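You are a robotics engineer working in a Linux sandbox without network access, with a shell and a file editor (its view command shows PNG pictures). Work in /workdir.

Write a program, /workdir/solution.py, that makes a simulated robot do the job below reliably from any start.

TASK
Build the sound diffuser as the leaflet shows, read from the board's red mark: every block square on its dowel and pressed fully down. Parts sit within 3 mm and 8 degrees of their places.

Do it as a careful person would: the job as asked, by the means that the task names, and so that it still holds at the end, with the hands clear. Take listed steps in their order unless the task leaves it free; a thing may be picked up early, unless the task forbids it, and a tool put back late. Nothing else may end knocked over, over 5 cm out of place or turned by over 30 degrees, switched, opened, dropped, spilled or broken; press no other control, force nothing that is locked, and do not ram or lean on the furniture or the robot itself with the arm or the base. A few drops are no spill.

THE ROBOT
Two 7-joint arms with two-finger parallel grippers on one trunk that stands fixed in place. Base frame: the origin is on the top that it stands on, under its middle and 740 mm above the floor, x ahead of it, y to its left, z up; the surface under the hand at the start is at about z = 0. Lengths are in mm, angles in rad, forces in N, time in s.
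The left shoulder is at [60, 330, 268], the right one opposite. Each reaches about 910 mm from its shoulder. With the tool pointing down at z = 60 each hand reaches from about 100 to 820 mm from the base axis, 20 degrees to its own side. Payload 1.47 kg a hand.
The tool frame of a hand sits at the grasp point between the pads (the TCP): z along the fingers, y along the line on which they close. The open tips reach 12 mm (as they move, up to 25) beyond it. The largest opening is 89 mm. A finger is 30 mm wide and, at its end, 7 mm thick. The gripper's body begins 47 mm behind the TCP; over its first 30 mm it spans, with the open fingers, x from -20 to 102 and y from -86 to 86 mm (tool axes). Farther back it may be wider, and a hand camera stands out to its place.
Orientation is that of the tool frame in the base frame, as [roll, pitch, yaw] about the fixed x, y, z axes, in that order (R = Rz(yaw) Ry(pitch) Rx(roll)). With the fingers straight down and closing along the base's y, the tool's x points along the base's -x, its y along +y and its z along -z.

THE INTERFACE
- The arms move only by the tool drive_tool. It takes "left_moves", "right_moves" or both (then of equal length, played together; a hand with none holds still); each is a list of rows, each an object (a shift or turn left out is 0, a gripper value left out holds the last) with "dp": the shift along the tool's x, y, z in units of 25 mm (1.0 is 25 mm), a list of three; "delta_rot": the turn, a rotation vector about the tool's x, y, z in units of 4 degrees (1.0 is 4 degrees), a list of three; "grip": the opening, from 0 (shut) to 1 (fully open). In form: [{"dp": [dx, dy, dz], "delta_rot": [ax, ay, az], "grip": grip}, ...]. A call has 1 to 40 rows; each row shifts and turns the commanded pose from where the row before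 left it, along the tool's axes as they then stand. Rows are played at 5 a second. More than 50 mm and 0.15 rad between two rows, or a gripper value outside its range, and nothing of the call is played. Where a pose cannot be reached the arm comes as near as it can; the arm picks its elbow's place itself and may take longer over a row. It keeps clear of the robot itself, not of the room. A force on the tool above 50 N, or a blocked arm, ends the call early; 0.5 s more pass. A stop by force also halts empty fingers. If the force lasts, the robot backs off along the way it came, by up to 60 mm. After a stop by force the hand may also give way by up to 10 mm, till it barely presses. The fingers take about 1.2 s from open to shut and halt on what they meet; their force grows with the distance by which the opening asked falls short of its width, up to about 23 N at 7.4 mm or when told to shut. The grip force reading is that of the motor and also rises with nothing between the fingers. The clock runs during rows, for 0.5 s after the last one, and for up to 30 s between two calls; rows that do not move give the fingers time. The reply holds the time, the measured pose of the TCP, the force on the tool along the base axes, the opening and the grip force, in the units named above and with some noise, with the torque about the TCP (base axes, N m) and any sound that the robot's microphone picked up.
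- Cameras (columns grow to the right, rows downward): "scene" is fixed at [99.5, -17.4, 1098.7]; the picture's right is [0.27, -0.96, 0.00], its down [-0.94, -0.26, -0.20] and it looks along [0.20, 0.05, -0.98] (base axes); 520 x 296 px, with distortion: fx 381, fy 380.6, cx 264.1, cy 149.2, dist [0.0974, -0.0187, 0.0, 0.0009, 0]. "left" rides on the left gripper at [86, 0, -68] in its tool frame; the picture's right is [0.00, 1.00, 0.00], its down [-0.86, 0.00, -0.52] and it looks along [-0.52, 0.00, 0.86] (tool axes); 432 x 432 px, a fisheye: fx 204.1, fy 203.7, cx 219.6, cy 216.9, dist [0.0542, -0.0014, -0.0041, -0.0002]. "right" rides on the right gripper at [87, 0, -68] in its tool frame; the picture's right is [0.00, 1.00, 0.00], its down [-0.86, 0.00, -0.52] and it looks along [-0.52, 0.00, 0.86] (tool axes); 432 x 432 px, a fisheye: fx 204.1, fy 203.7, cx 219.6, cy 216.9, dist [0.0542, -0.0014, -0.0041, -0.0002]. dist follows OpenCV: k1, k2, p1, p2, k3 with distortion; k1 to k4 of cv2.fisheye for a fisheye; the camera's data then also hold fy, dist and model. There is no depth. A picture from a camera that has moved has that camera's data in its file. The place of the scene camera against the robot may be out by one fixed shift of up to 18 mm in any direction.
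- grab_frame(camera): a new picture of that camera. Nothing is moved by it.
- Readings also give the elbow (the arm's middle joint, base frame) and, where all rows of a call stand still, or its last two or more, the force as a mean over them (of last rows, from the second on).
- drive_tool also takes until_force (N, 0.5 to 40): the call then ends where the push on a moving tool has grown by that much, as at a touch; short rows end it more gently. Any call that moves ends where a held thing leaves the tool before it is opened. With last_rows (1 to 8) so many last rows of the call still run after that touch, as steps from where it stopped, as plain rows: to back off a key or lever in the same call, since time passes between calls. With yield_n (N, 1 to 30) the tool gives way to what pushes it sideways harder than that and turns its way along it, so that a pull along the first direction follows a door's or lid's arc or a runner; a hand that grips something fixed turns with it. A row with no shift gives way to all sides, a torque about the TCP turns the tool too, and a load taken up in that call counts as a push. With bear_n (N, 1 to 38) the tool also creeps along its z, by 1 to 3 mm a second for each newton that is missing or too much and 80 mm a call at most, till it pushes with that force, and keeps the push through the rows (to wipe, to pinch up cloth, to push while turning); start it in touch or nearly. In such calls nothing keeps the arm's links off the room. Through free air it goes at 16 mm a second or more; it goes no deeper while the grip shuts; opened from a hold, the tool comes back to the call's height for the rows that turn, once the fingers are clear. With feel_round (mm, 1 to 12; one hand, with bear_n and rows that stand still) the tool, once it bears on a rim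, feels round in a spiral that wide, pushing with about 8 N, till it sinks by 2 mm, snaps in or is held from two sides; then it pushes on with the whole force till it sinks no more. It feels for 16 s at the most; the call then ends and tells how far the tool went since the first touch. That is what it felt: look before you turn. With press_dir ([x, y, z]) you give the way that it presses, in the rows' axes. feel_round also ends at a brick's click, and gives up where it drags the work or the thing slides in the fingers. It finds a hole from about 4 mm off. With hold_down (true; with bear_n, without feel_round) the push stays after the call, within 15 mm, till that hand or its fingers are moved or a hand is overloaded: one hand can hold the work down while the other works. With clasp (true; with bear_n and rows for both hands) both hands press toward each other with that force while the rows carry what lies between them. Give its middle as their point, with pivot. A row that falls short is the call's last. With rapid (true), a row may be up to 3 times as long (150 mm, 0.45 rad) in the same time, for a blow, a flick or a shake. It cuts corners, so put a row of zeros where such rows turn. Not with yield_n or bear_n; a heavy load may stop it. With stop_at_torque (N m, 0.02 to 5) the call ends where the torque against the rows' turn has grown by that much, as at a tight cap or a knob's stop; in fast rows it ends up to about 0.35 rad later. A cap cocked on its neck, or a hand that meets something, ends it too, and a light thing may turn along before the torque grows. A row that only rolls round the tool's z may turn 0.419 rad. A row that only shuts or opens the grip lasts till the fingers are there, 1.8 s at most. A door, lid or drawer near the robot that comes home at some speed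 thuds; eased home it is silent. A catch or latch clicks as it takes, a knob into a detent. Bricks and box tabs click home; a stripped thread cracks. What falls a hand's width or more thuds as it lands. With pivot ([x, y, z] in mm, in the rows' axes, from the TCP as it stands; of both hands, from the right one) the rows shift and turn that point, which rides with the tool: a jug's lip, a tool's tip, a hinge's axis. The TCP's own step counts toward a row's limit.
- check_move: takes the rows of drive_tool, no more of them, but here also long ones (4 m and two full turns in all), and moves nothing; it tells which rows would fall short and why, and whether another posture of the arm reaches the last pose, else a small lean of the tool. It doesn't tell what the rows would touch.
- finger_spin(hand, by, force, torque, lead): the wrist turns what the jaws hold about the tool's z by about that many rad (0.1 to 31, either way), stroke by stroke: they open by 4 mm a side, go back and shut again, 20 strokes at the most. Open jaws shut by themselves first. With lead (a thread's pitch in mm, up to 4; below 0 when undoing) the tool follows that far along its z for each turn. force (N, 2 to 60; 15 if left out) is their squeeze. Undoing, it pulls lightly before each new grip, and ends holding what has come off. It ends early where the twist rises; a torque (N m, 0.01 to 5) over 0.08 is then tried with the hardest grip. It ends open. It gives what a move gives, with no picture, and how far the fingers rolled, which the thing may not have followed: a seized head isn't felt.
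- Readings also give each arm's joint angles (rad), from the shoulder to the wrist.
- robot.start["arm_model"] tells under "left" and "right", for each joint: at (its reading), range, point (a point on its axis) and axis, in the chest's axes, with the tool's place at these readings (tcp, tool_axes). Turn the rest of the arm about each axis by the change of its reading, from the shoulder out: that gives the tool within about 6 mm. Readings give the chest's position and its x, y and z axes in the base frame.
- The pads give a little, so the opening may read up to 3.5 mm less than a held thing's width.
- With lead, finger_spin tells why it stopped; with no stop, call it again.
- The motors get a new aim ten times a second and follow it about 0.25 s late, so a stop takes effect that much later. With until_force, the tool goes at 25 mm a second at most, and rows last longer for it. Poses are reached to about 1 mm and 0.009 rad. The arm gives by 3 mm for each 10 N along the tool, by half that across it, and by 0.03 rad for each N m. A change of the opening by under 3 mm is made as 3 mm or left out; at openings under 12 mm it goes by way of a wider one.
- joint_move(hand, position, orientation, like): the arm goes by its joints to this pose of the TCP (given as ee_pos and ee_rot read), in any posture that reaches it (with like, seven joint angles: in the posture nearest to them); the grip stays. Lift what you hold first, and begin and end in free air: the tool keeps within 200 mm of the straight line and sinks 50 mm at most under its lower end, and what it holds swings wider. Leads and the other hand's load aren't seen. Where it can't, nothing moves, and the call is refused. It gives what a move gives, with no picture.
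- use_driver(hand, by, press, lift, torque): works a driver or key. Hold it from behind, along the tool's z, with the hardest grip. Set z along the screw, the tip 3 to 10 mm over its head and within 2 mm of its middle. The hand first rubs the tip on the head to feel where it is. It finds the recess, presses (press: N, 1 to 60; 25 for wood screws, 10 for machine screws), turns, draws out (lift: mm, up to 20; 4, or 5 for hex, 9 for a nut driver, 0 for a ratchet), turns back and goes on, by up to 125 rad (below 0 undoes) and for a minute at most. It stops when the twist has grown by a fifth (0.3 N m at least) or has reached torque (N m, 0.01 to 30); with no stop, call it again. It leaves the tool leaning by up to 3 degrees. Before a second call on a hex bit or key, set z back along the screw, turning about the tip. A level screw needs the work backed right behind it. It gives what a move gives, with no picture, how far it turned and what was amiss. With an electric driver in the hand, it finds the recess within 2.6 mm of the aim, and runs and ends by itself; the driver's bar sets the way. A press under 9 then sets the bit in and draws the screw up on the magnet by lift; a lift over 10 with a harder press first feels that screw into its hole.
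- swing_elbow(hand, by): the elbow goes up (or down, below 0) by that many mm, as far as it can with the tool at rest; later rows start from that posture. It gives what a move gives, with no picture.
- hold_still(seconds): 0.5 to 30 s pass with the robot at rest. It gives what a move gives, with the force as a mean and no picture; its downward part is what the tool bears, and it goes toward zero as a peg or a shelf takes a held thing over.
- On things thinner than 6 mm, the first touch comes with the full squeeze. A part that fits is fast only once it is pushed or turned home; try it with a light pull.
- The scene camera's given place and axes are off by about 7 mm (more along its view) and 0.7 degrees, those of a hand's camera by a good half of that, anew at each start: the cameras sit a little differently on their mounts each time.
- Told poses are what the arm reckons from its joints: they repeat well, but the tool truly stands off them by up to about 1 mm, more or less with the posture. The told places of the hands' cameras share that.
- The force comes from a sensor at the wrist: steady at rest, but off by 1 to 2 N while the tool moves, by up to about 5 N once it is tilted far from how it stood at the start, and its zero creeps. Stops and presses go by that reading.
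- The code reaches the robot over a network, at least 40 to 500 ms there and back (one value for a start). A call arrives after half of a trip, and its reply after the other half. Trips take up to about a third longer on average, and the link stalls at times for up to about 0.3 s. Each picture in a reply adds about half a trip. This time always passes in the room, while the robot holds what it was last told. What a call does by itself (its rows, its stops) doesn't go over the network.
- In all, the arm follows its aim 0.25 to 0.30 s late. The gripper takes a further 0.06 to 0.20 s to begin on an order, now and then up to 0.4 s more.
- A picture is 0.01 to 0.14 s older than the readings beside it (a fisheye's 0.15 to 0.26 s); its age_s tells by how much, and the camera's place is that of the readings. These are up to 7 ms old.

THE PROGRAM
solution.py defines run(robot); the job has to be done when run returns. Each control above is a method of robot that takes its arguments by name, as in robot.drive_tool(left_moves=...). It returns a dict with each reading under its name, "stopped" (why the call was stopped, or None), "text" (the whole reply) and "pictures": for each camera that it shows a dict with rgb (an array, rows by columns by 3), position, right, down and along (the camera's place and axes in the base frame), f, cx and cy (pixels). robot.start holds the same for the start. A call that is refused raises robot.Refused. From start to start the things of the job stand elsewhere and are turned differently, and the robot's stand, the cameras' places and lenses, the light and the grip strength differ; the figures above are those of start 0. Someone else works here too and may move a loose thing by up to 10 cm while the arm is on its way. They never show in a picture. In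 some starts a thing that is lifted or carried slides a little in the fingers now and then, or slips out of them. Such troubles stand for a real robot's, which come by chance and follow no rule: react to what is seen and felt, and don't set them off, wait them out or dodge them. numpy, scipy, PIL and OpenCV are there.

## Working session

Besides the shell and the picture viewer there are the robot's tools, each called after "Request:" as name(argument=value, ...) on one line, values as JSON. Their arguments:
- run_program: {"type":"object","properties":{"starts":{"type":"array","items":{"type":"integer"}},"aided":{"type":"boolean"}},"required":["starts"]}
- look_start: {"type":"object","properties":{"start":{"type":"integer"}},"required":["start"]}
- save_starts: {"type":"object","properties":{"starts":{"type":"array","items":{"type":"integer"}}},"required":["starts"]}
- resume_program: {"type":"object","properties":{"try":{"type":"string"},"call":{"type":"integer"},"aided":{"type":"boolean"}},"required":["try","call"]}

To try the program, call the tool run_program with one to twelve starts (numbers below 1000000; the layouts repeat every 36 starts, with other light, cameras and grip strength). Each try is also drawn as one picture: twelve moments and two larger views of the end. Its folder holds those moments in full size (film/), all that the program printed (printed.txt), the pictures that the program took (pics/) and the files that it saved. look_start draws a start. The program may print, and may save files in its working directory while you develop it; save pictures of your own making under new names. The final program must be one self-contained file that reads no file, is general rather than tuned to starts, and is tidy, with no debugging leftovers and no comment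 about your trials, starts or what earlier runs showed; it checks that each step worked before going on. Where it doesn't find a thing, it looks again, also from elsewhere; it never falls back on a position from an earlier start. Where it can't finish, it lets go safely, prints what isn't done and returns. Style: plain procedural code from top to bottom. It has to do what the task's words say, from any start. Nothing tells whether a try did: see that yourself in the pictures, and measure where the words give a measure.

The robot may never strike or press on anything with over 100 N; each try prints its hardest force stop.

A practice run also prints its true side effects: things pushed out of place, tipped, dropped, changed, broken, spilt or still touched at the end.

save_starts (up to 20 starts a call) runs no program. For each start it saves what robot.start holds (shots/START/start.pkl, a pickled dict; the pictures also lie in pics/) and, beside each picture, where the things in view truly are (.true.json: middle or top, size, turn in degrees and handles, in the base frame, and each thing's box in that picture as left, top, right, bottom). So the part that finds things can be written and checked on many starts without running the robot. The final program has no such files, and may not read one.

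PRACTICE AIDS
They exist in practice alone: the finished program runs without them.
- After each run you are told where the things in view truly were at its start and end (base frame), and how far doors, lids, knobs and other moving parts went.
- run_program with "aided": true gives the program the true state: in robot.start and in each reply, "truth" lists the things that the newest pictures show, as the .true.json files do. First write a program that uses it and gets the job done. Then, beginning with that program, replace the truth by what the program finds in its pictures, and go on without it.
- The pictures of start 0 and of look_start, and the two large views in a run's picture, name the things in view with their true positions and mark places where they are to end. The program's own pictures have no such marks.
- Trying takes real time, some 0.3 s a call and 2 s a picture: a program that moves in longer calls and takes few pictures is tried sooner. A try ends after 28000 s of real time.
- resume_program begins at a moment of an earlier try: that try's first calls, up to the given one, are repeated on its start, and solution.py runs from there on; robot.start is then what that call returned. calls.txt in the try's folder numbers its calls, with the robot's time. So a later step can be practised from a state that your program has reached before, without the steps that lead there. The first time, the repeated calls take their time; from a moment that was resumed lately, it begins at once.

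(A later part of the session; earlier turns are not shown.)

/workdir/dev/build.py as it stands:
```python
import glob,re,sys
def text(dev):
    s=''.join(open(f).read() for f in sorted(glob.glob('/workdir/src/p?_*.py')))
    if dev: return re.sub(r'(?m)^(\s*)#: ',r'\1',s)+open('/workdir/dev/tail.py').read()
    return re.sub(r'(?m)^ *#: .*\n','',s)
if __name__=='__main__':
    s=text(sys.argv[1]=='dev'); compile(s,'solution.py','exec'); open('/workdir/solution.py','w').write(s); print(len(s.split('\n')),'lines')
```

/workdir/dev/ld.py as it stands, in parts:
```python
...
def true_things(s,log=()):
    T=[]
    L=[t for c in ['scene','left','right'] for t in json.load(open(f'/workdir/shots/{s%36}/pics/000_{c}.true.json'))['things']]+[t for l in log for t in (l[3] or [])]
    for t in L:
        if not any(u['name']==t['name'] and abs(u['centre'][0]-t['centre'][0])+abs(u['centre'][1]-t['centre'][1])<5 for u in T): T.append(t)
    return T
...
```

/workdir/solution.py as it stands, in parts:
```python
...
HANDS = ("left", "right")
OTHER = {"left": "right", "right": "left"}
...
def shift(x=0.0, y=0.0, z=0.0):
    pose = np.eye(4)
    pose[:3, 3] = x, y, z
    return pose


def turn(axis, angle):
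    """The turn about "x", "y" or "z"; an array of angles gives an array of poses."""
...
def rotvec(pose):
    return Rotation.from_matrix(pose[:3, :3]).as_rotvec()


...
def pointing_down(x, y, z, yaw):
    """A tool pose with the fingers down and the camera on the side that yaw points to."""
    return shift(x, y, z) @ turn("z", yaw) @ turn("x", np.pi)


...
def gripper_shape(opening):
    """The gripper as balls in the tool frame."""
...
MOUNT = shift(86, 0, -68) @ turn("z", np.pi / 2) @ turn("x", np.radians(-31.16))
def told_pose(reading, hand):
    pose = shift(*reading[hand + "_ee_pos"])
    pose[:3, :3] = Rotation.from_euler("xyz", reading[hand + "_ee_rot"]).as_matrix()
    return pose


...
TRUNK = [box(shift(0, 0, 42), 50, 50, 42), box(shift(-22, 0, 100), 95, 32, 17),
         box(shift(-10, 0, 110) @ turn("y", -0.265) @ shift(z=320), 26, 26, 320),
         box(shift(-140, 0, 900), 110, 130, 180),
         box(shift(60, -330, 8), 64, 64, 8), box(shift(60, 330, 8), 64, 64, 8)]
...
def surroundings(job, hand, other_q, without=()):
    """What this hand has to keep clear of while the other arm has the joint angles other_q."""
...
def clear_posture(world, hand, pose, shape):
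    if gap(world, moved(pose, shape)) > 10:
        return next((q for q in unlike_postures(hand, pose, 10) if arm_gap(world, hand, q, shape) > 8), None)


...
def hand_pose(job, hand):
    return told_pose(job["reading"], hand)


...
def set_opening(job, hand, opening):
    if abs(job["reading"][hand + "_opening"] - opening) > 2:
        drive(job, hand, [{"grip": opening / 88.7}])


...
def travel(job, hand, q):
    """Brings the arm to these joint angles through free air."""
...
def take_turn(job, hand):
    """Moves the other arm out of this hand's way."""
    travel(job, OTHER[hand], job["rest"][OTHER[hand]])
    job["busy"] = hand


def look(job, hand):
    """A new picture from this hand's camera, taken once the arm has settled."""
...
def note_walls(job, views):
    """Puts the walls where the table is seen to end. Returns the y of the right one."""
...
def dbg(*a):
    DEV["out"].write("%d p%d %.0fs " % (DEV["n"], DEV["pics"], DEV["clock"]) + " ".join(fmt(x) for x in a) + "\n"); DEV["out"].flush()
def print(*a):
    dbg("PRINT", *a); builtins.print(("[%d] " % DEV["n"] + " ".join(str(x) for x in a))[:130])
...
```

View /workdir/v/a.png

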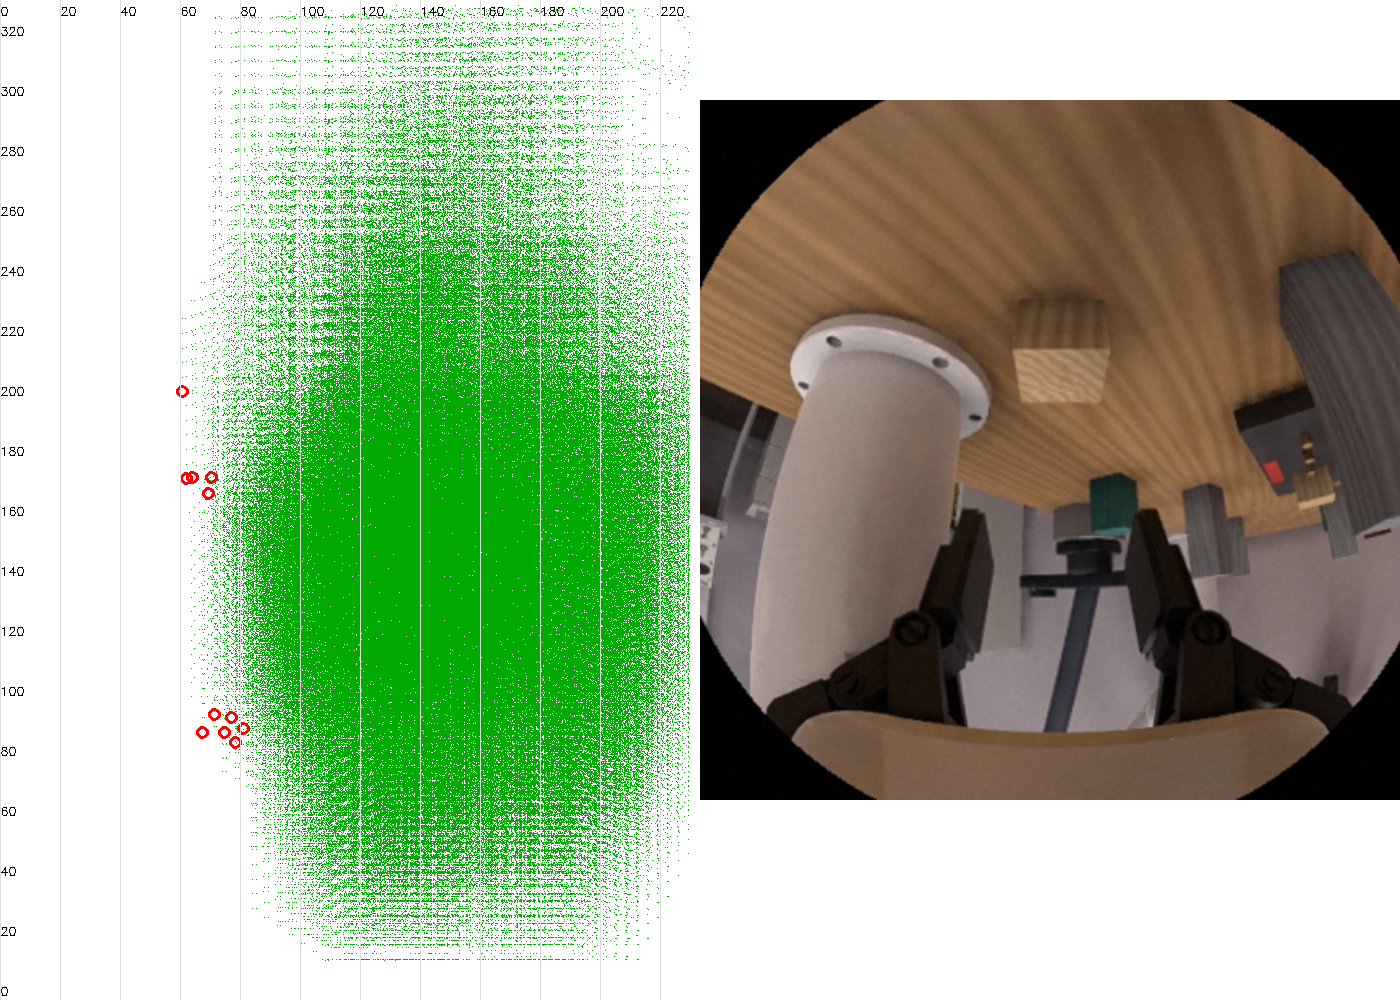

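```bash
cd /workdir/dev && python3 - <<'E'
from ld import *
import numpy as np
L=[]
for s in range(36):
    for t in true_things(s):
        if 'block' in t['name']:
            for y in (-330,330):
                d=np.array(t['centre'][:2])-[60,y]; r=np.hypot(*d)
                if r<125: L.append((round(r),s,t['name'][:-6],round((t['yaw']-np.degrees(np.arctan2(d[1],d[0]))+45)%90-45)))
print(sorted(L))
E
cd .. && cat > dev/e4.py <<'E'

def real_run(robot):
    import re
    job = {"robot": robot, "reading": robot.start, "busy": "right", "held": None, "grip": None,
           "aim": {hand: told_pose(robot.start, hand) for hand in HANDS}, "cameras": {hand: {"mount": MOUNT, "zoom": 1.0} for hand in HANDS},
           "snaps": 0, "fixtures": TRUNK, "clutter": KDTree(np.zeros((0, 3))), "board": None, "blocks": [], "pattern": None}
    note_walls(job, [look(job, hand) for hand in HANDS]); out=[]
    def probe(h,A,ang,tag):
        now=hand_pose(job,h); u=turn('z',ang)[:3,0]
        first=[{'dp':((A[:3,3]-now[:3,3])@now[:3,:3]/25).tolist(),'delta_rot':(rotvec(inv(now)@A)/np.radians(4)).tolist()}]
        t=robot.check_move(**{h+'_moves':first+[{'dp':(-3*u@A[:3,:3]/25).tolist()}]*39})['text']
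        m=re.search(r'\(row (\d+): ([^;]*)',t); k=int(m[1])-1 if m else 40
        out.append((h,shift(*-3*k*u)@A,job['reading'][h+'_opening'],m and m[2],k,tag)); return '%d%s'%(175-3*k,'' if m and 'body' in m[2] else '?')
    for h,ang,tilts in (('right',0.5,(-30,-45,-65)),('left',1.0,(0,-25))):
        take_turn(job,h); y0=ang if h=='right' else ang-np.pi
        pose=lambda z,yaw,tilt: shift(60,-330)@turn('z',ang)@shift(175)@turn('z',-ang)@pointing_down(0,0,z,y0+np.radians(yaw))@turn('y',np.radians(tilt))
        travel(job,h,clear_posture(surroundings(job,h,job['rest'][OTHER[h]]),h,pose(175,0,tilts[0]),gripper_shape(49)))
        for op in (49,0):
            set_opening(job,h,op)
            for tilt in tilts[:3 if op else 1]:
                for yaw in (0,20,40):
                    dbg('RES',h,op,tilt,yaw,[probe(h,pose(z,yaw,tilt),ang,(z,yaw,tilt)) for z in (22,45,70,95,130,175)])
    pickle.dump(out,open('pr.pkl','wb'))
E
python3 dev/build.py dev; cat dev/e4.py >> solution.py
```

```text
[(91, 11, 'teal', 2), (96, 3, 'teal', -11), (98, 5, 'beige', -38), (101, 4, 'teal', 11), (102, 27, 'beige', -45), (105, 23, 'teal', -9), (110, 21, 'beige', -39), (112, 0, 'beige', -22), (114, 2, 'brown', -7), (115, 19, 'teal', -17), (118, 12, 'teal', 15), (119, 29, 'beige', 9), (119, 29, 'teal', -40), (122, 14, 'teal', -44), (123, 21, 'teal', -28), (124, 11, 'brown', 11), (124, 33, 'teal', -24)]
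1172 lines
```

Request:
run_program(starts=[41], aided=true)

```text
start 41: the program crashed; ended at 21 s after 82 calls; force stops 0; side effects: none; picture: runs/017_start41/film.png
truly, at the start (base frame, mm): dowel board middle [343.0, -340.0, 16.0], turned -90.0 degrees; beige block middle [123.0, -255.0, 15.0], turned -168.0 degrees; beige block middle [390.0, -763.0, 15.0], turned -127.0 degrees; beige block middle [434.0, 2.0, 15.0], turned -127.0 degrees; beige block middle [432.0, -546.0, 15.0], turned 158.0 degrees; beige block middle [280.0, -638.0, 15.0], turned 2.0 degrees; teal block middle [355.0, -119.0, 28.0], turned -118.0 degrees; teal block middle [178.0, -524.0, 28.0], turned 62.0 degrees; teal block middle [158.0, -435.0, 28.0], turned -141.0 degrees; teal block middle [259.0, -142.0, 28.0], turned 170.0 degrees; teal block middle [487.0, -461.0, 28.0], turned 139.0 degrees; brown block middle [50.0, -616.0, 40.0], turned 162.0 degrees; brown block middle [153.0, -92.0, 40.0], turned 31.0 degrees; brown block middle [93.0, -537.0, 40.0], turned -146.0 degrees; brown block middle [315.0, -526.0, 40.0], turned 91.0 degrees; brown block middle [280.0, -766.0, 40.0], turned 39.0 degrees
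truly, at the end (base frame, mm): dowel board middle [343.0, -340.0, 16.0], turned -90.0 degrees; beige block middle [123.0, -255.0, 15.0], turned -168.0 degrees; beige block middle [390.0, -763.0, 15.0], turned -127.0 degrees; beige block middle [434.0, 2.0, 15.0], turned -127.0 degrees; beige block middle [432.0, -546.0, 15.0], turned 158.0 degrees; beige block middle [280.0, -638.0, 15.0], turned 2.0 degrees; teal block middle [355.0, -119.0, 28.0], turned -118.0 degrees; teal block middle [178.0, -524.0, 28.0], turned 62.0 degrees; teal block middle [158.0, -435.0, 28.0], turned -141.0 degrees; teal block middle [259.0, -142.0, 28.0], turned 170.0 degrees; teal block middle [487.0, -461.0, 28.0], turned 139.0 degrees; brown block middle [50.0, -616.0, 40.0], turned 162.0 degrees; brown block middle [153.0, -92.0, 40.0], turned 31.0 degrees; brown block middle [93.0, -537.0, 40.0], turned -146.0 degrees; brown block middle [315.0, -526.0, 40.0], turned 91.0 degrees; brown block middle [280.0, -766.0, 40.0], turned 39.0 degrees
Traceback (most recent call last):
  File "solution.py", line 1169, in run
    try: real_run(recorder(robot))
         ~~~~~~~~^^^^^^^^^^^^^^^^^
  File "solution.py", line 1188, in real_run
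    travel(job,h,clear_posture(surroundings(job,h,job['rest'][OTHER[h]]),h,pose(175,0,tilts[0]),gripper_shape(49)))
    ~~~~~~^^^^^^^^^^^^^^^^^^^^^^^^^^^^^^^^^^^^^^^^^^^^^^^^^^^^^^^^^^^^^^^^^^^^^^^^^^^^^^^^^^^^^^^^^^^^^^^^^^^^^^^^^
  File "solution.py", line 827, in travel
    if np.abs(q - joints(job, hand)).max() < 0.05:
              ~~^~~~~~~~~~~~~~~~~~~
TypeError: unsupported operand type(s) for -: 'NoneType' and 'float'
```

```bash
cd /workdir && grep -hE "RES" runs/017*/dbg.txt | cut -d' ' -f5-
```

```text
right 49 -30 0 (88 100 100 100 88 88)
right 49 -30 20 (88 103 106 106 91 91)
right 49 -30 40 (100 115 115 115 103 103)
right 49 -45 0 (85 103 103 103 91 85)
right 49 -45 20 (91 109 109 109 97 94)
right 49 -45 40 (100 115 115 115 103 100)
right 49 -65 0 (91 103 103 97 91 85)
right 49 -65 20 (94 109 109 106 97 94)
right 49 -65 40 (106 118 118 112 106 100)
right 0 -30 0 (88 103 103 103 91 91)
right 0 -30 20 (88 100 103 103 91 91)
right 0 -30 40 (88 100 100 100 88 88)
```

```bash
cd /workdir && ls src dev runs && wc -l src/* && cat src/p1* src/p2* src/p3*
```

```text
dev:
a1.py
a2.py
a3.py
a4.py
a5.py
a6.py
a7.py
ba0.py
ba1.pkl
ba1.py
ba2.py
base.py
build.py
col1.py
d.sh
e1.py
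e2.py
e3.py
e4.py
ed.py
exp_head.py
f1.py
f2.py
f3.py
kin0.py
kin1.py
ld.py
leaf1.py
leaf2.py
m.py
meas.py
mont.py
pl1.py
rp.py
self.pkl
survey_tail.py
t2.py
t_ik.py
tail.py
worlds.pkl

runs:
003_start0
004_start0
005_start0
006_start0
007_start0
008_start36
008_start41
008_start47
008_start66
009_start37
009_start38
009_start39
009_start40
009_start41
009_start42
009_start43
009_start44
009_start45
009_start46
009_start48
009_start49
010_start36
010_start37
010_start38
010_start39
011_start39
012_start39
013_start36
013_start37
013_start38
013_start39
013_start40
013_start41
014_start39
015_start36
016_start41
016_start42
017_start41

src:
p1_geom.py
p2_arm.py
p3_cam.py
p4_fit.py
p5_find.py
p6_plan.py
p7_act.py
p8_stock.py
p9_main.py
   80 src/p1_geom.py
   94 src/p2_arm.py
  108 src/p3_cam.py
  128 src/p4_fit.py
  133 src/p5_find.py
  216 src/p6_plan.py
  108 src/p7_act.py
   88 src/p8_stock.py
  155 src/p9_main.py
 1110 total
"""Builds the sound diffuser: reads the leaflet, then sets each block on its dowel, the shortest first.

Lengths are in mm, angles in rad. A pose is a 4 x 4 matrix. A thing is a dict with the pose of its
middle and its half sizes. All that is known about the robot and the table is kept in the dict `job`.
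"""
import itertools

import cv2
import numpy as np
from numpy.linalg import inv, norm
from scipy import ndimage
from scipy.spatial import KDTree
from scipy.spatial.distance import cdist
from scipy.spatial.transform import Rotation

HANDS = ("left", "right")
OTHER = {"left": "right", "right": "left"}


# ---------------------------------------------------------------- geometry

def shift(x=0.0, y=0.0, z=0.0):
    pose = np.eye(4)
    pose[:3, 3] = x, y, z
    return pose


def turn(axis, angle):
    """The turn about "x", "y" or "z"; an array of angles gives an array of poses."""
    i, j = {"x": (1, 2), "y": (2, 0), "z": (0, 1)}[axis]
    pose = np.tile(np.eye(4), np.shape(angle) + (1, 1))
    pose[..., i, i] = pose[..., j, j] = np.cos(angle)
    pose[..., j, i] = np.sin(angle)
    pose[..., i, j] = -pose[..., j, i]
    return pose


def twist(step):
    """The pose for a shift and a rotation vector."""
    pose = shift(*step[:3])
    pose[:3, :3] = cv2.Rodrigues(np.asarray(step[3:], float))[0]
    return pose


def put(pose, points):
    return np.asarray(points, float) @ pose[..., :3, :3].swapaxes(-1, -2) + pose[..., None, :3, 3]


def rotvec(pose):
    return Rotation.from_matrix(pose[:3, :3]).as_rotvec()


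def yaw_of(pose):
    return np.arctan2(pose[1, 0], pose[0, 0])


def wrap(angle, period=2 * np.pi):
    return (angle + period / 2) % period - period / 2


def lattice(*axes):
    return np.stack(np.meshgrid(*axes, indexing="ij"), -1).reshape(-1, len(axes)).astype(float)


def box(pose, *half):
    return {"pose": pose, "half": np.array(half, float)}


def box_distances(boxes, points):
    """Signed distances, boxes by points."""
    local = put(inv(np.array([b["pose"] for b in boxes])), points)
    out = np.abs(local) - np.array([b["half"] for b in boxes])[:, None]
    return norm(np.maximum(out, 0), axis=2) + np.minimum(out.max(2), 0)


def pointing_down(x, y, z, yaw):
    """A tool pose with the fingers down and the camera on the side that yaw points to."""
    return shift(x, y, z) @ turn("z", yaw) @ turn("x", np.pi)


# ---------------------------------------------------------------- the arms
# The figures are the right arm's, stretched upward from its shoulder; the left is its mirror image.

MIRROR = {"right": np.eye(4), "left": np.diag([1.0, -1, 1, 1])}
SHOULDER = shift(60, -330, 268)
JOINT_AXES = "zyzyzyz"
JOINT_POINTS = np.array([[0, 0, 0], [0, 0, 0], [0, 0, 293], [52.5, 0, 293],
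                         [-25, 0, 635.5], [-25, 0, 635.5], [-101, 0, 732.5]])
TOOL_AT_ZERO = shift(-101, 0, 882.3) @ turn("z", np.pi)
JOINT_LOW = np.array([-2.8, -1.85, -2.8, 0.65, -2.85, -1.5, -2.7])
JOINT_HIGH = np.array([2.8, 1.9, 2.8, 3.08, 2.85, 2.9, 2.7])
LINK_TUBES = [  # link, radius, centre line
    (0, 46, [(0, 0, -260), (0, 0, -100)]),
    (1, 48, [(0, 0, -100), (0, 0, 0), (0, 75, 0)]),
    (2, 48, [(0, 75, 0), (0, 75, 105), (0, 0, 105), (0, 0, 200)]),
    (3, 45, [(0, 0, 200), (52, 0, 293), (52, -75, 293)]),
    (4, 42, [(52, -75, 293), (-25, -70, 365), (-25, 0, 365), (-25, 0, 480)]),
    (5, 40, [(-25, 0, 480), (-25, 0, 520), (-25, -55, 590), (-25, -55, 635)]),
    (6, 42, [(-25, 30, 635), (-25, 0, 635), (-101, 0, 640), (-101, 0, 720)])]


def link_poses(q):
    """How each link of the right arm has moved from its place at zero, the base first."""
    poses = [SHOULDER]
    for axis, point, angle in zip(JOINT_AXES, JOINT_POINTS, q):
        poses.append(poses[-1] @ shift(*point) @ turn(axis, angle) @ shift(*-point))
    return poses


def tool_pose(hand, q):
    return MIRROR[hand] @ link_poses(q)[7] @ TOOL_AT_ZERO @ MIRROR[hand]


def postures(hand, pose):
    """All joint angles that give the tool this pose, in steps of the last joint."""
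    goal = inv(SHOULDER) @ MIRROR[hand] @ pose @ MIRROR[hand]
    q7 = np.arctan2(goal[1, 3], goal[0, 3]) - yaw_of(goal) + np.radians(np.arange(720) // 2)
    side = np.resize([1, -1], len(q7))
    hand_link = goal @ turn("z", np.pi - q7) @ shift(*JOINT_POINTS[5] - TOOL_AT_ZERO[:3, 3])
    wx, wy, wz = np.einsum("nij,ni->jn", hand_link[:, :3, :3], hand_link[:, :3, 3])
    upper, fore = np.diff(JOINT_POINTS[[1, 3, 5]] @ [1j, 0, 1])
    with np.errstate(invalid="ignore"):
        reach = wx ** 2 + wy ** 2 + wz ** 2 - abs(upper) ** 2 - abs(fore) ** 2
        q4 = np.angle(upper / fore) + np.arccos(reach / (2 * abs(upper * fore)))
        along = (upper * np.exp(-1j * q4) + fore).real
        q6 = side * np.arccos(along / np.hypot(wx, wz)) - np.arctan2(wx, wz)
    q5 = np.arctan2(wy, -wx * np.cos(q6) - wz * np.sin(q6))
    r = hand_link @ turn("y", -q6) @ turn("z", -q5) @ turn("y", -q4)
    q = np.stack([np.arctan2(r[:, 1, 2], r[:, 0, 2]), np.arccos(np.clip(r[:, 2, 2], -1, 1)),
                  np.arctan2(r[:, 2, 1], -r[:, 2, 0]), q4, q5, q6, q7], 1)
    q = wrap(np.vstack([q, q * [1, -1, 1, 1, 1, 1, 1] + [np.pi, 0, np.pi, 0, 0, 0, 0]]))
    return q[((q > JOINT_LOW) & (q < JOINT_HIGH)).all(1)]


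def balls(points, radius):
    return np.column_stack([points, np.full(len(points), radius)])


def tube(line, radius):
    return balls(np.vstack([np.linspace(a, b, int(norm(np.subtract(b, a)) / (0.7 * radius)) + 2)
                            for a, b in zip(line, line[1:])]), radius)


def moved(pose, shape):
    return np.column_stack([put(pose, shape[:, :3]), shape[:, 3]])


LINK_SHAPES = [tube(line, radius) for _, radius, line in LINK_TUBES]


def arm_shapes(hand, q):
    """Each link of the arm as balls (x, y, z, radius)."""
    return [moved(MIRROR[hand] @ pose, shape) for pose, shape in zip(link_poses(q), LINK_SHAPES)]


def tip_reach(opening):
    """How far the finger tips reach beyond the TCP."""
    return np.sqrt(55 ** 2 - (opening / 2 - 9) ** 2) - 29.9


def gripper_shape(opening):
    """The gripper as balls in the tool frame."""
    pad, tip = opening / 2, tip_reach(opening)
    x, outer, up = lattice(np.linspace(-15, 15, 7), [0, 1], np.linspace(0.5, 58, 9)).T
    finger = balls(np.column_stack([x, pad + 0.5 + outer * (6 + 0.47 * up), tip - up]), 0.5)
    knuckle = tube([(0, pad + 22, tip - 56), (0, pad + 38, tip - 78), (0, 45, -85)], 11)
    side = np.vstack([finger, knuckle])
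    return np.vstack([side, side * [1, -1, 1, 1],
                      balls(lattice([-5, 10], np.linspace(-40, 40, 7), [-62, -80]), 16),
                      balls(lattice([-8, 8], [-27, 0, 27], [-102, -130, -160]), 30),
                      tube([(-40, 0, -92), (-40, 0, -105)], 20),
                      tube([(37, 0, -120), (88, 0, -86), (88, 0, -76)], 20)])


# ---------------------------------------------------------------- pictures

MOUNT = shift(86, 0, -68) @ turn("z", np.pi / 2) @ turn("x", np.radians(-31.16))


def told_pose(reading, hand):
    pose = shift(*reading[hand + "_ee_pos"])
    pose[:3, :3] = Rotation.from_euler("xyz", reading[hand + "_ee_rot"]).as_matrix()
    return pose


def camera_pose(view):
    return view["tool"] @ view["camera"]["mount"]


def through_lens(view, points):
    """The pixels of points that are given in the camera's frame."""
    lens, (k1, k2, k3, k4) = view["lens"], view["lens"]["dist"]
    off_axis = np.hypot(points[..., 0], points[..., 1]) + 1e-9
    angle = np.arctan2(off_axis, points[..., 2])
    a2 = angle * angle
    scale = view["camera"]["zoom"] * angle * (1 + a2 * (k1 + a2 * (k2 + a2 * (k3 + a2 * k4)))) / off_axis
    return points[..., :2] * scale[..., None] * [lens["f"], lens["fy"]] + [lens["cx"], lens["cy"]]


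def project(view, points):
    return through_lens(view, put(inv(camera_pose(view)), points))


def sample(image, pixels):
    """Interpolates the image at an array of pixels; outside of the image the value is 0."""
    flat = pixels.reshape(-1, 2).astype(np.float32)
    values = cv2.remap(image, np.resize(flat, (len(flat) // 256 + 1, 256, 2)), None, cv2.INTER_LINEAR)
    return values.reshape((-1,) + image.shape[2:])[:len(flat)].reshape(pixels.shape[:-1] + image.shape[2:])


def ramp(value, low, high):
    return np.clip((value - low) / (high - low), 0, 1).astype(np.float32)


def colour_maps(rgb):
    """How well each pixel suits each colour, from 0 to 1, judged against the table's wood."""
    red, green, blue = cv2.split(np.log(cv2.GaussianBlur(rgb, (0, 0), 1.0) + 4))
    table = (red - blue > 0.35) & (green > np.median(green) - 0.3)
    warm, yellow, light = (c - np.median(c[table]) if table.any() else c
                           for c in (red - green, green - blue, (red + green + blue) / 3))
    hue = warm - 0.7 * yellow
    wood = ramp(np.abs(hue + 0.02), 0.13, 0.08) * ramp(yellow, -0.27, -0.18)
    neutral = ramp(np.abs(warm + 0.25), 0.16, 0.1) * ramp(yellow, -0.18, -0.27)
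    standing_out = light - cv2.blur(light * wood, (91, 91)) / (cv2.blur(wood, (91, 91)) + 1e-3)
    return {"wood": wood, "grey": neutral, "teal": ramp(warm, -0.4, -0.55) * ramp(yellow, -0.65, -0.5),
            "brown": ramp(hue, 0.04, 0.09) * ramp(warm, -0.18, -0.1) * ramp(warm, 0.45, 0.3),
            "beige": wood * (0.3 + 0.7 * ramp(standing_out, 0.1, 0.28)),
            "red": ramp(hue, 0.25, 0.35)}


def edge_directions(rgb):
    """The direction of the edge at each pixel as a vector of its doubled angle, short where it is faint."""
    dx, dy = (cv2.Sobel(rgb, -1, *order) / 8 for order in ((1, 0), (0, 1)))
    xx, yy, xy = (dx * dx).sum(2), (dy * dy).sum(2), (dx * dy).sum(2)
    faint = 0.05 * (rgb.mean(2) + 90)
    return cv2.GaussianBlur(np.dstack([yy - xx, -2 * xy]) / (xx + yy + faint ** 2)[..., None], (0, 0), 0.8)


def make_view(camera, picture, tool, body):
    """A picture with all that is worked out from it. `body` is the robot as balls."""
    rgb = picture["rgb"].astype(np.float32)
    view = {"camera": camera, "lens": picture, "tool": tool, "rgb": cv2.GaussianBlur(rgb, (0, 0), 0.7)}
    view.update(colour_maps(rgb), directions=edge_directions(view["rgb"]))
    view["open"] = cv2.circle(np.zeros(rgb.shape[:2], np.float32), (int(picture["cx"]), int(picture["cy"])),
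                              int(1.13 * picture["f"]), 1, -1)
    body = moved(inv(camera_pose(view)), body)
    distance = norm(body[:, :3], axis=1)
    ahead = (distance > 2 * body[:, 3]) & (body[:, 2] > 0)
    sizes = picture["f"] * (1.1 * body[:, 3] + 5) / distance
    for pixel, size in zip(through_lens(view, body[ahead, :3]), sizes[ahead]):
        cv2.circle(view["open"], (int(pixel[0]), int(pixel[1])), int(size), 0, -1)
    return view


def hidden(boxes, eye, points):
    """Which of the points the boxes hide from the eye."""
    if not boxes:
        return np.zeros(len(points), bool)
    into = inv(np.array([b["pose"] for b in boxes]))
    half = np.array([b["half"] for b in boxes])[:, None] + 0.4
    start = put(into, eye[None])
    way = put(into, points) - start + 1e-9
    enter, leave = ((sign * np.sign(way) * half - start) / way for sign in (-1, 1))
    return (np.maximum(enter.max(2), 0) < np.minimum(leave.min(2), 0.99)).any(0)


def nearest_views(views, point, count):
    """The views that see the point best."""
    seeing = [v for v in views if sample(v["open"], project(v, point[None]))[0] > 0.5]
    return sorted(seeing, key=lambda v: norm(camera_pose(v)[:3, 3] - point))[:count]


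def votes(views, colour, points):
    """The share of the views that see this colour at each point; nearer views count for more."""
    total = weights = 0
    for view in views:
        values = sample(np.dstack([view[colour], view["open"]]), project(view, points))
        weight = values[..., 1] * (400 / norm(points - camera_pose(view)[:3, 3], axis=-1)) ** 4
        total, weights = total + weight * values[..., 0], weights + weight
    return total / (weights + 0.05)
```

```bash
cd /workdir && cat src/p4* src/p5*
```

```text
# ---------------------------------------------------------------- fitting things to pictures
# A thing's "edges" are rows of a point, the edge's direction and the normals of the faces that meet there.

ON_TABLE = np.array([15, 15, 1e-4, 1e-6, 1e-6, 0.3])  # how far a pose may be off: x, y, z and turns
ANYHOW = np.array([8, 8, 8, 0.2, 0.2, 0.2])
CAMERA_SLACK = np.array([4, 4, 4, 0.01, 0.01, 0.01, 0.01])  # the same for a mount, and for the focal length


def line_edges(start, end, normals, step):
    count = max(2, round(norm(np.subtract(end, start)) / step))
    direction = np.subtract(end, start) / norm(np.subtract(end, start))
    return [[point, direction, *normals] for point in np.linspace(start, end, count + 2)[1:-1]]


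def box_edges(half, step):
    edges = []
    for axis, sign_a, sign_b in itertools.product(range(3), (-1, 1), (-1, 1)):
        along, a, b = np.roll(np.eye(3), axis, 0) * [[1], [sign_a], [sign_b]]
        edges += line_edges((a + b - along) * half, (a + b + along) * half, (a, b), step)
    return edges


def printed_edges(middle, half, step):
    """The outline of a rectangle on a thing's upper face."""
    corners = middle + np.array([[1, 1, 0], [-1, 1, 0], [-1, -1, 0], [1, -1, 0]]) * [*half, 0]
    return [edge for a, b in zip(corners, np.roll(corners, 1, 0))
            for edge in line_edges(a, b, ((0, 0, 1), (0, 0, 1)), step)]


def edges_in_view(view, edges, pose):
    """For one pose or many: the edge points' pixels, their directions there, and whether they face the camera."""
    seen_as = inv(camera_pose(view)) @ pose
    pixels = through_lens(view, put(seen_as, edges[:, 0]))
    along = through_lens(view, put(seen_as, edges[:, 0] + edges[:, 1])) - pixels
    eye = inv(seen_as)[..., :3, 3]
    facing = [eye @ edges[:, i].T > (edges[:, 0] * edges[:, i]).sum(1) for i in (2, 3)]
    return pixels, along / (norm(along, axis=-1, keepdims=True) + 1e-9), facing[0] | facing[1]


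def measure_edges(view, thing, others, reach):
    """Looks across each visible edge for the picture's edge, up to `reach` pixels away.

    Returns the points, the normals in the picture, the offsets along them and the edges' contrast.
    """
    pixels, along, visible = edges_in_view(view, thing["edges"], thing["pose"])
    points = put(thing["pose"], thing["edges"][:, 0])
    visible &= sample(view["open"], pixels) > 0.9
    visible &= ((pixels > reach + 2) & (pixels < len(view["open"]) - reach - 3)).all(1)
    visible[visible] = ~hidden([b for b in others if b is not thing], camera_pose(view)[:3, 3], points[visible])
    normals = along[visible, ::-1] * [1, -1]
    steps = np.arange(-reach - 1.5, reach + 1.6, 0.25)
    profile = sample(view["rgb"], pixels[visible, None] + normals[:, None] * steps[:, None])
    slope, steps = norm(profile[:, 4:] - profile[:, :-4], axis=2), steps[2:-2]
    peak = (slope * np.exp(-0.5 * (steps / reach) ** 2)).argmax(1)
    near = slope * (np.abs(steps - steps[peak, None]) <= 1.5)
    top = np.maximum(near - 0.7 * near.max(1, keepdims=True), 1e-6)
    return points[visible], normals, top @ steps / top.sum(1), near.max(1)


def support(thing, views, others):
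    """The share of the thing's visible edge points that the pictures bear out, and how many are visible."""
    hits = [np.zeros(0, bool)]
    for view in views:
        _, _, offsets, contrast = measure_edges(view, thing, others, 3)
        hits.append((np.abs(offsets) < 1) & (contrast > 4))
    hits = np.concatenate(hits)
    return hits.sum() / max(len(hits), 1), len(hits)


def fit(things, views, others, slack, reaches=(5, 3, 2, 1.5, 1.5), cameras=()):
    """Moves the things, and the mounts of the given cameras, till their edges lie on the pictures' edges."""
    spread = np.concatenate([slack] * len(things) + [CAMERA_SLACK] * len(cameras))
    first = {id(camera): 6 * len(things) + 7 * k for k, camera in enumerate(cameras)}
    gone = np.zeros(len(spread))
    for reach in reaches:
        matrix, pull = np.diag(spread ** -2.0), -gone / spread ** 2
        for (k, thing), view in itertools.product(enumerate(things), views):
            points, normals, offsets, contrast = measure_edges(view, thing, others, reach)
            pixels, eye = project(view, points), camera_pose(view)
            slope = np.column_stack([((project(view, points + d) - pixels) * normals).sum(1) for d in np.eye(3)])
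            rows = [slope, np.cross(points - thing["pose"][:3, 3], slope)]
            columns = list(range(6 * k, 6 * k + 6))
            if id(view["camera"]) in first:
                zoom = ((pixels - [view["lens"]["cx"], view["lens"]["cy"]]) * normals).sum(1)
                rows += [-slope @ eye[:3, :3], -np.cross(points - eye[:3, 3], slope) @ eye[:3, :3], zoom]
                columns += range(first[id(view["camera"])], first[id(view["camera"])] + 7)
            rows = np.column_stack(rows)
            weights = ramp(contrast, 3, 12) / (1 + (3 * offsets / reach) ** 2) ** 2
            matrix[np.ix_(columns, columns)] += rows.T @ (rows * weights[:, None])
            pull[columns] += rows.T @ (offsets * weights)
        step = np.linalg.solve(matrix, pull)
        gone += step
        for thing, change in zip(things, step[:6 * len(things)].reshape(-1, 6)):
            middle = thing["pose"][:3, 3]
            thing["pose"] = shift(*middle) @ twist(change) @ shift(*-middle) @ thing["pose"]
        for camera, change in zip(cameras, step[6 * len(things):].reshape(-1, 7)):
            camera.update(mount=camera["mount"] @ twist(change[:6]), zoom=camera["zoom"] * (1 + change[6]))


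def likeness(thing, poses, views):
    """How well the thing's edges and colour would suit the pictures at each of many poses, from 0 to 1."""
    inside = lattice(*[(-0.6, 0, 0.6)] * 3) * thing["half"]
    sums = np.zeros((4, len(poses)))
    for view in views:
        pixels, along, facing = edges_in_view(view, thing["edges"][::2], poses)
        found = sample(view["directions"], pixels)
        agreement = found[..., 0] * (2 * along[..., 0] ** 2 - 1) + found[..., 1] * 2 * along.prod(-1)
        weights = facing * sample(view["open"], pixels)
        pixels = project(view, put(poses, inside))
        shown = sample(view["open"], pixels)
        colour = sample(view[thing["colour"]], pixels)
        sums += [(agreement * weights).sum(1), weights.sum(1), (colour * shown).sum(1), shown.sum(1)]
    return np.maximum(sums[0] / (sums[1] + 5), 0) * sums[2] / (sums[3] + 1)


def take_likeliest(thing, poses, views):
    scores = likeness(thing, poses, views)
    thing["pose"] = poses[scores.argmax()]
    return scores.max()


def poses_on_table(xs, ys, z, yaws):
    x, y, yaw = lattice(xs, ys, yaws).T
    poses = turn("z", yaw)
    poses[:, 0, 3], poses[:, 1, 3], poses[:, 2, 3] = x, y, z
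    return poses


# ---------------------------------------------------------------- finding the things

HEIGHTS = {"beige": 30, "teal": 55, "brown": 80, "grey": 105}  # in the order of the leaflet's steps
WIDTH = 37
PLATE = np.array([110, 95, 10.5])  # the board's half sizes; its red mark lies along the side of -y
MARK = np.array([0, -85.7, PLATE[2]])
DOWELS = lattice(np.arange(-2, 3) * 38, np.arange(-1.5, 2) * 38 + 5, [PLATE[2]])
DOWEL_LENGTH, DOWEL_RADIUS = 11, 3.5
SHEET = np.array([210, 150, 0])  # the leaflet's half sizes
PLAN, PLAN_SCALE = np.array([126, -86.2, 0]), np.array([0.543, 0.543, 0])  # its drawing "from above"
CELL = 4
TABLE = np.stack(np.meshgrid(np.arange(-60, 860, CELL), np.arange(-1100, 800, CELL), [0.0],
                             indexing="ij"), -1)[:, :, 0]


def new_block(colour):
    block = box(np.eye(4), WIDTH / 2, WIDTH / 2, HEIGHTS[colour] / 2)
    return dict(block, colour=colour, edges=np.array(box_edges(block["half"], 4.5)), dowel=None)


def new_board():
    edges = box_edges(PLATE, 8) + printed_edges(MARK, (35.3, 6), 5)
    for dowel, rim in itertools.product(DOWELS, turn("z", np.arange(8) * np.pi / 4)):
        outward, along = rim[:3, 0], rim[:3, 1]
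        edges.append([dowel + [0, 0, DOWEL_LENGTH] + DOWEL_RADIUS * outward, along, -outward, -outward])
    return dict(box(shift(z=PLATE[2]), *PLATE), colour="grey", edges=np.array(edges), mark=MARK, scale=1)


def new_leaflet():
    edges = printed_edges(np.zeros(3), SHEET[:2], 20) + printed_edges(PLAN, (PLAN_SCALE * PLATE)[:2], 5)
    return dict(box(shift(z=135) @ turn("x", np.pi / 3), *SHEET), colour="grey", edges=np.array(edges),
                mark=PLAN + PLAN_SCALE * MARK, scale=PLAN_SCALE[0])


def spots(views, colour, height, size, count):
    """The likeliest places of patches of this colour and size at this height over the table."""
    share = votes(views, colour, TABLE + [0, 0, height])
    blob = ndimage.gaussian_filter(share, size / 4 / CELL) - 0.8 * ndimage.gaussian_filter(share, 25 / CELL)
    peaks = (blob == ndimage.maximum_filter(blob, 30 // CELL)) & (blob > 0.15) & (share > 0.4)
    return TABLE[peaks][np.argsort(-blob[peaks])[:count]] + [0, 0, height]


def find_by_mark(views, model, others):
    """The board or the leaflet, told by its red mark and its edges, or None."""
    found = []
    mark = put(model["pose"], [model["mark"]])[0]
    for spot in spots(views, "red", mark[2], 16, 8):
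        thing, near = dict(model), nearest_views(views, spot, 3)
        steps = np.arange(-24, 25, 4) * model["scale"]
        poses = poses_on_table(spot[0] + steps, spot[1] + steps, spot[2], np.arange(0, 6.28, 0.07))
        redness = votes(near, "red", put(poses, lattice(np.arange(-30, 31, 10), [0], [0]) * model["scale"]))
        take_likeliest(thing, poses[np.argsort(-redness.mean(1))[:400]] @ shift(*-mark) @ model["pose"], near)
        fit([thing], near, others, ON_TABLE, (8, 8, 5, 5, 3, 2))
        found.append((likeness(thing, thing["pose"][None], near)[0], thing))
    score, thing = max(found, key=lambda entry: entry[0], default=(0, None))
    return thing if score > 0.2 else None


def read_pattern(views, leaflet, others):
    """The colour that the leaflet shows for each dowel, or None if it can't be read without doubt."""
    names = list(HEIGHTS)
    cells = PLAN + PLAN_SCALE * (DOWELS[:, None] + lattice((-7, 0, 7), (-7, 0, 7), [0]))
    points = put(leaflet["pose"], cells.reshape(-1, 3))
    shares = np.zeros((len(DOWELS), len(names)))
    for view in nearest_views(views, points.mean(0), 4):
        pixels = project(view, points)
        shown = sample(view["open"], pixels) * ~hidden(others, camera_pose(view)[:3, 3], points)
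        for k, name in enumerate(names):
            colour = sample(view["wood" if name == "beige" else name], pixels)
            shares[:, k] += (shown * colour).reshape(len(DOWELS), -1).mean(1)
    pattern = [names[k] for k in shares.argmax(1)]
    clear = (shares.max(1) > 0.6 * shares.sum(1) + 0.1).all()
    return pattern if clear and all(pattern.count(name) == 5 for name in names) else None


def unexplained(view, things, margin):
    """The view with the things' outlines, widened by `margin` mm, taken out of its open part."""
    rest = view["open"].copy()
    for thing in things:
        corners = lattice(*[(-1, -0.5, 0, 0.5, 1)] * 3) * (thing["half"] + margin)
        pixels = project(view, put(thing["pose"], corners))
        cv2.fillConvexPoly(rest, cv2.convexHull(pixels.round().astype(np.int32)), 0)
    return dict(view, open=rest)


def table_ends(views):
    """The x and the y at which the table's wood ends at the back wall and at the right wall."""
    patches = ndimage.label(ndimage.binary_opening(votes(views, "wood", TABLE) > 0.5, iterations=2))[0]
    wood = patches == np.bincount(patches[patches > 0]).argmax()
    return TABLE[wood.sum(1) > 120 / CELL, 0, 0].max(), TABLE[0, wood.sum(0) > 250 / CELL, 1].min()


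def find_clutter(views, known, ground):
    """Points that fill whatever else stands on these points of the table."""
    views = [unexplained(view, known, 5) for view in views]
    for view in views:
        view["strange"] = cv2.dilate((1 - view["wood"]) * view["open"], np.ones((3, 3)))
    layers = []
    for height in range(4, 280, 8):
        share = votes(views, "strange", ground + [0, 0, height])
        layers.append(ground[share > 0.7] + [0, 0, height])
        ground = ground[share > (0.3 if height < 30 else 0.7)]
    return np.vstack(layers)


def overlap(a, b):
    """How deep two things reach into each other."""
    return -box_distances([b], put(a["pose"], lattice(*[(-1, -0.5, 0, 0.5, 1)] * 3) * a["half"])).min()


def certainty(block, views, others):
    return likeness(block, block["pose"][None], views)[0] * support(block, views, others)[0]


def find_standing(views, colour, known, count):
    """Up to `count` blocks of this colour that stand on the table and are not among the known things."""
    found = []
    for spot in spots(views, colour, HEIGHTS[colour], WIDTH, 16):
        if box_distances(known, spot[None] * [1, 1, 0.5]).min() < 8:
            continue
        block, near = new_block(colour), nearest_views(views, spot, 4)
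        steps = np.arange(-12, 13, 4)
        poses = poses_on_table(spot[0] + steps, spot[1] + steps, spot[2] / 2, np.arange(7) * np.pi / 14)
        if take_likeliest(block, poses, near) > 0.1:
            fit([block], near, known, ON_TABLE, (3, 2, 1.5))
            found.append(dict(block, certainty=certainty(block, near, known)))
    blocks = []
    for block in sorted(found, key=lambda b: -b["certainty"]):
        if block["certainty"] > 0.05 and all(overlap(block, other) < 3 for other in known + blocks):
            blocks.append(block)
    return blocks[:count]
```

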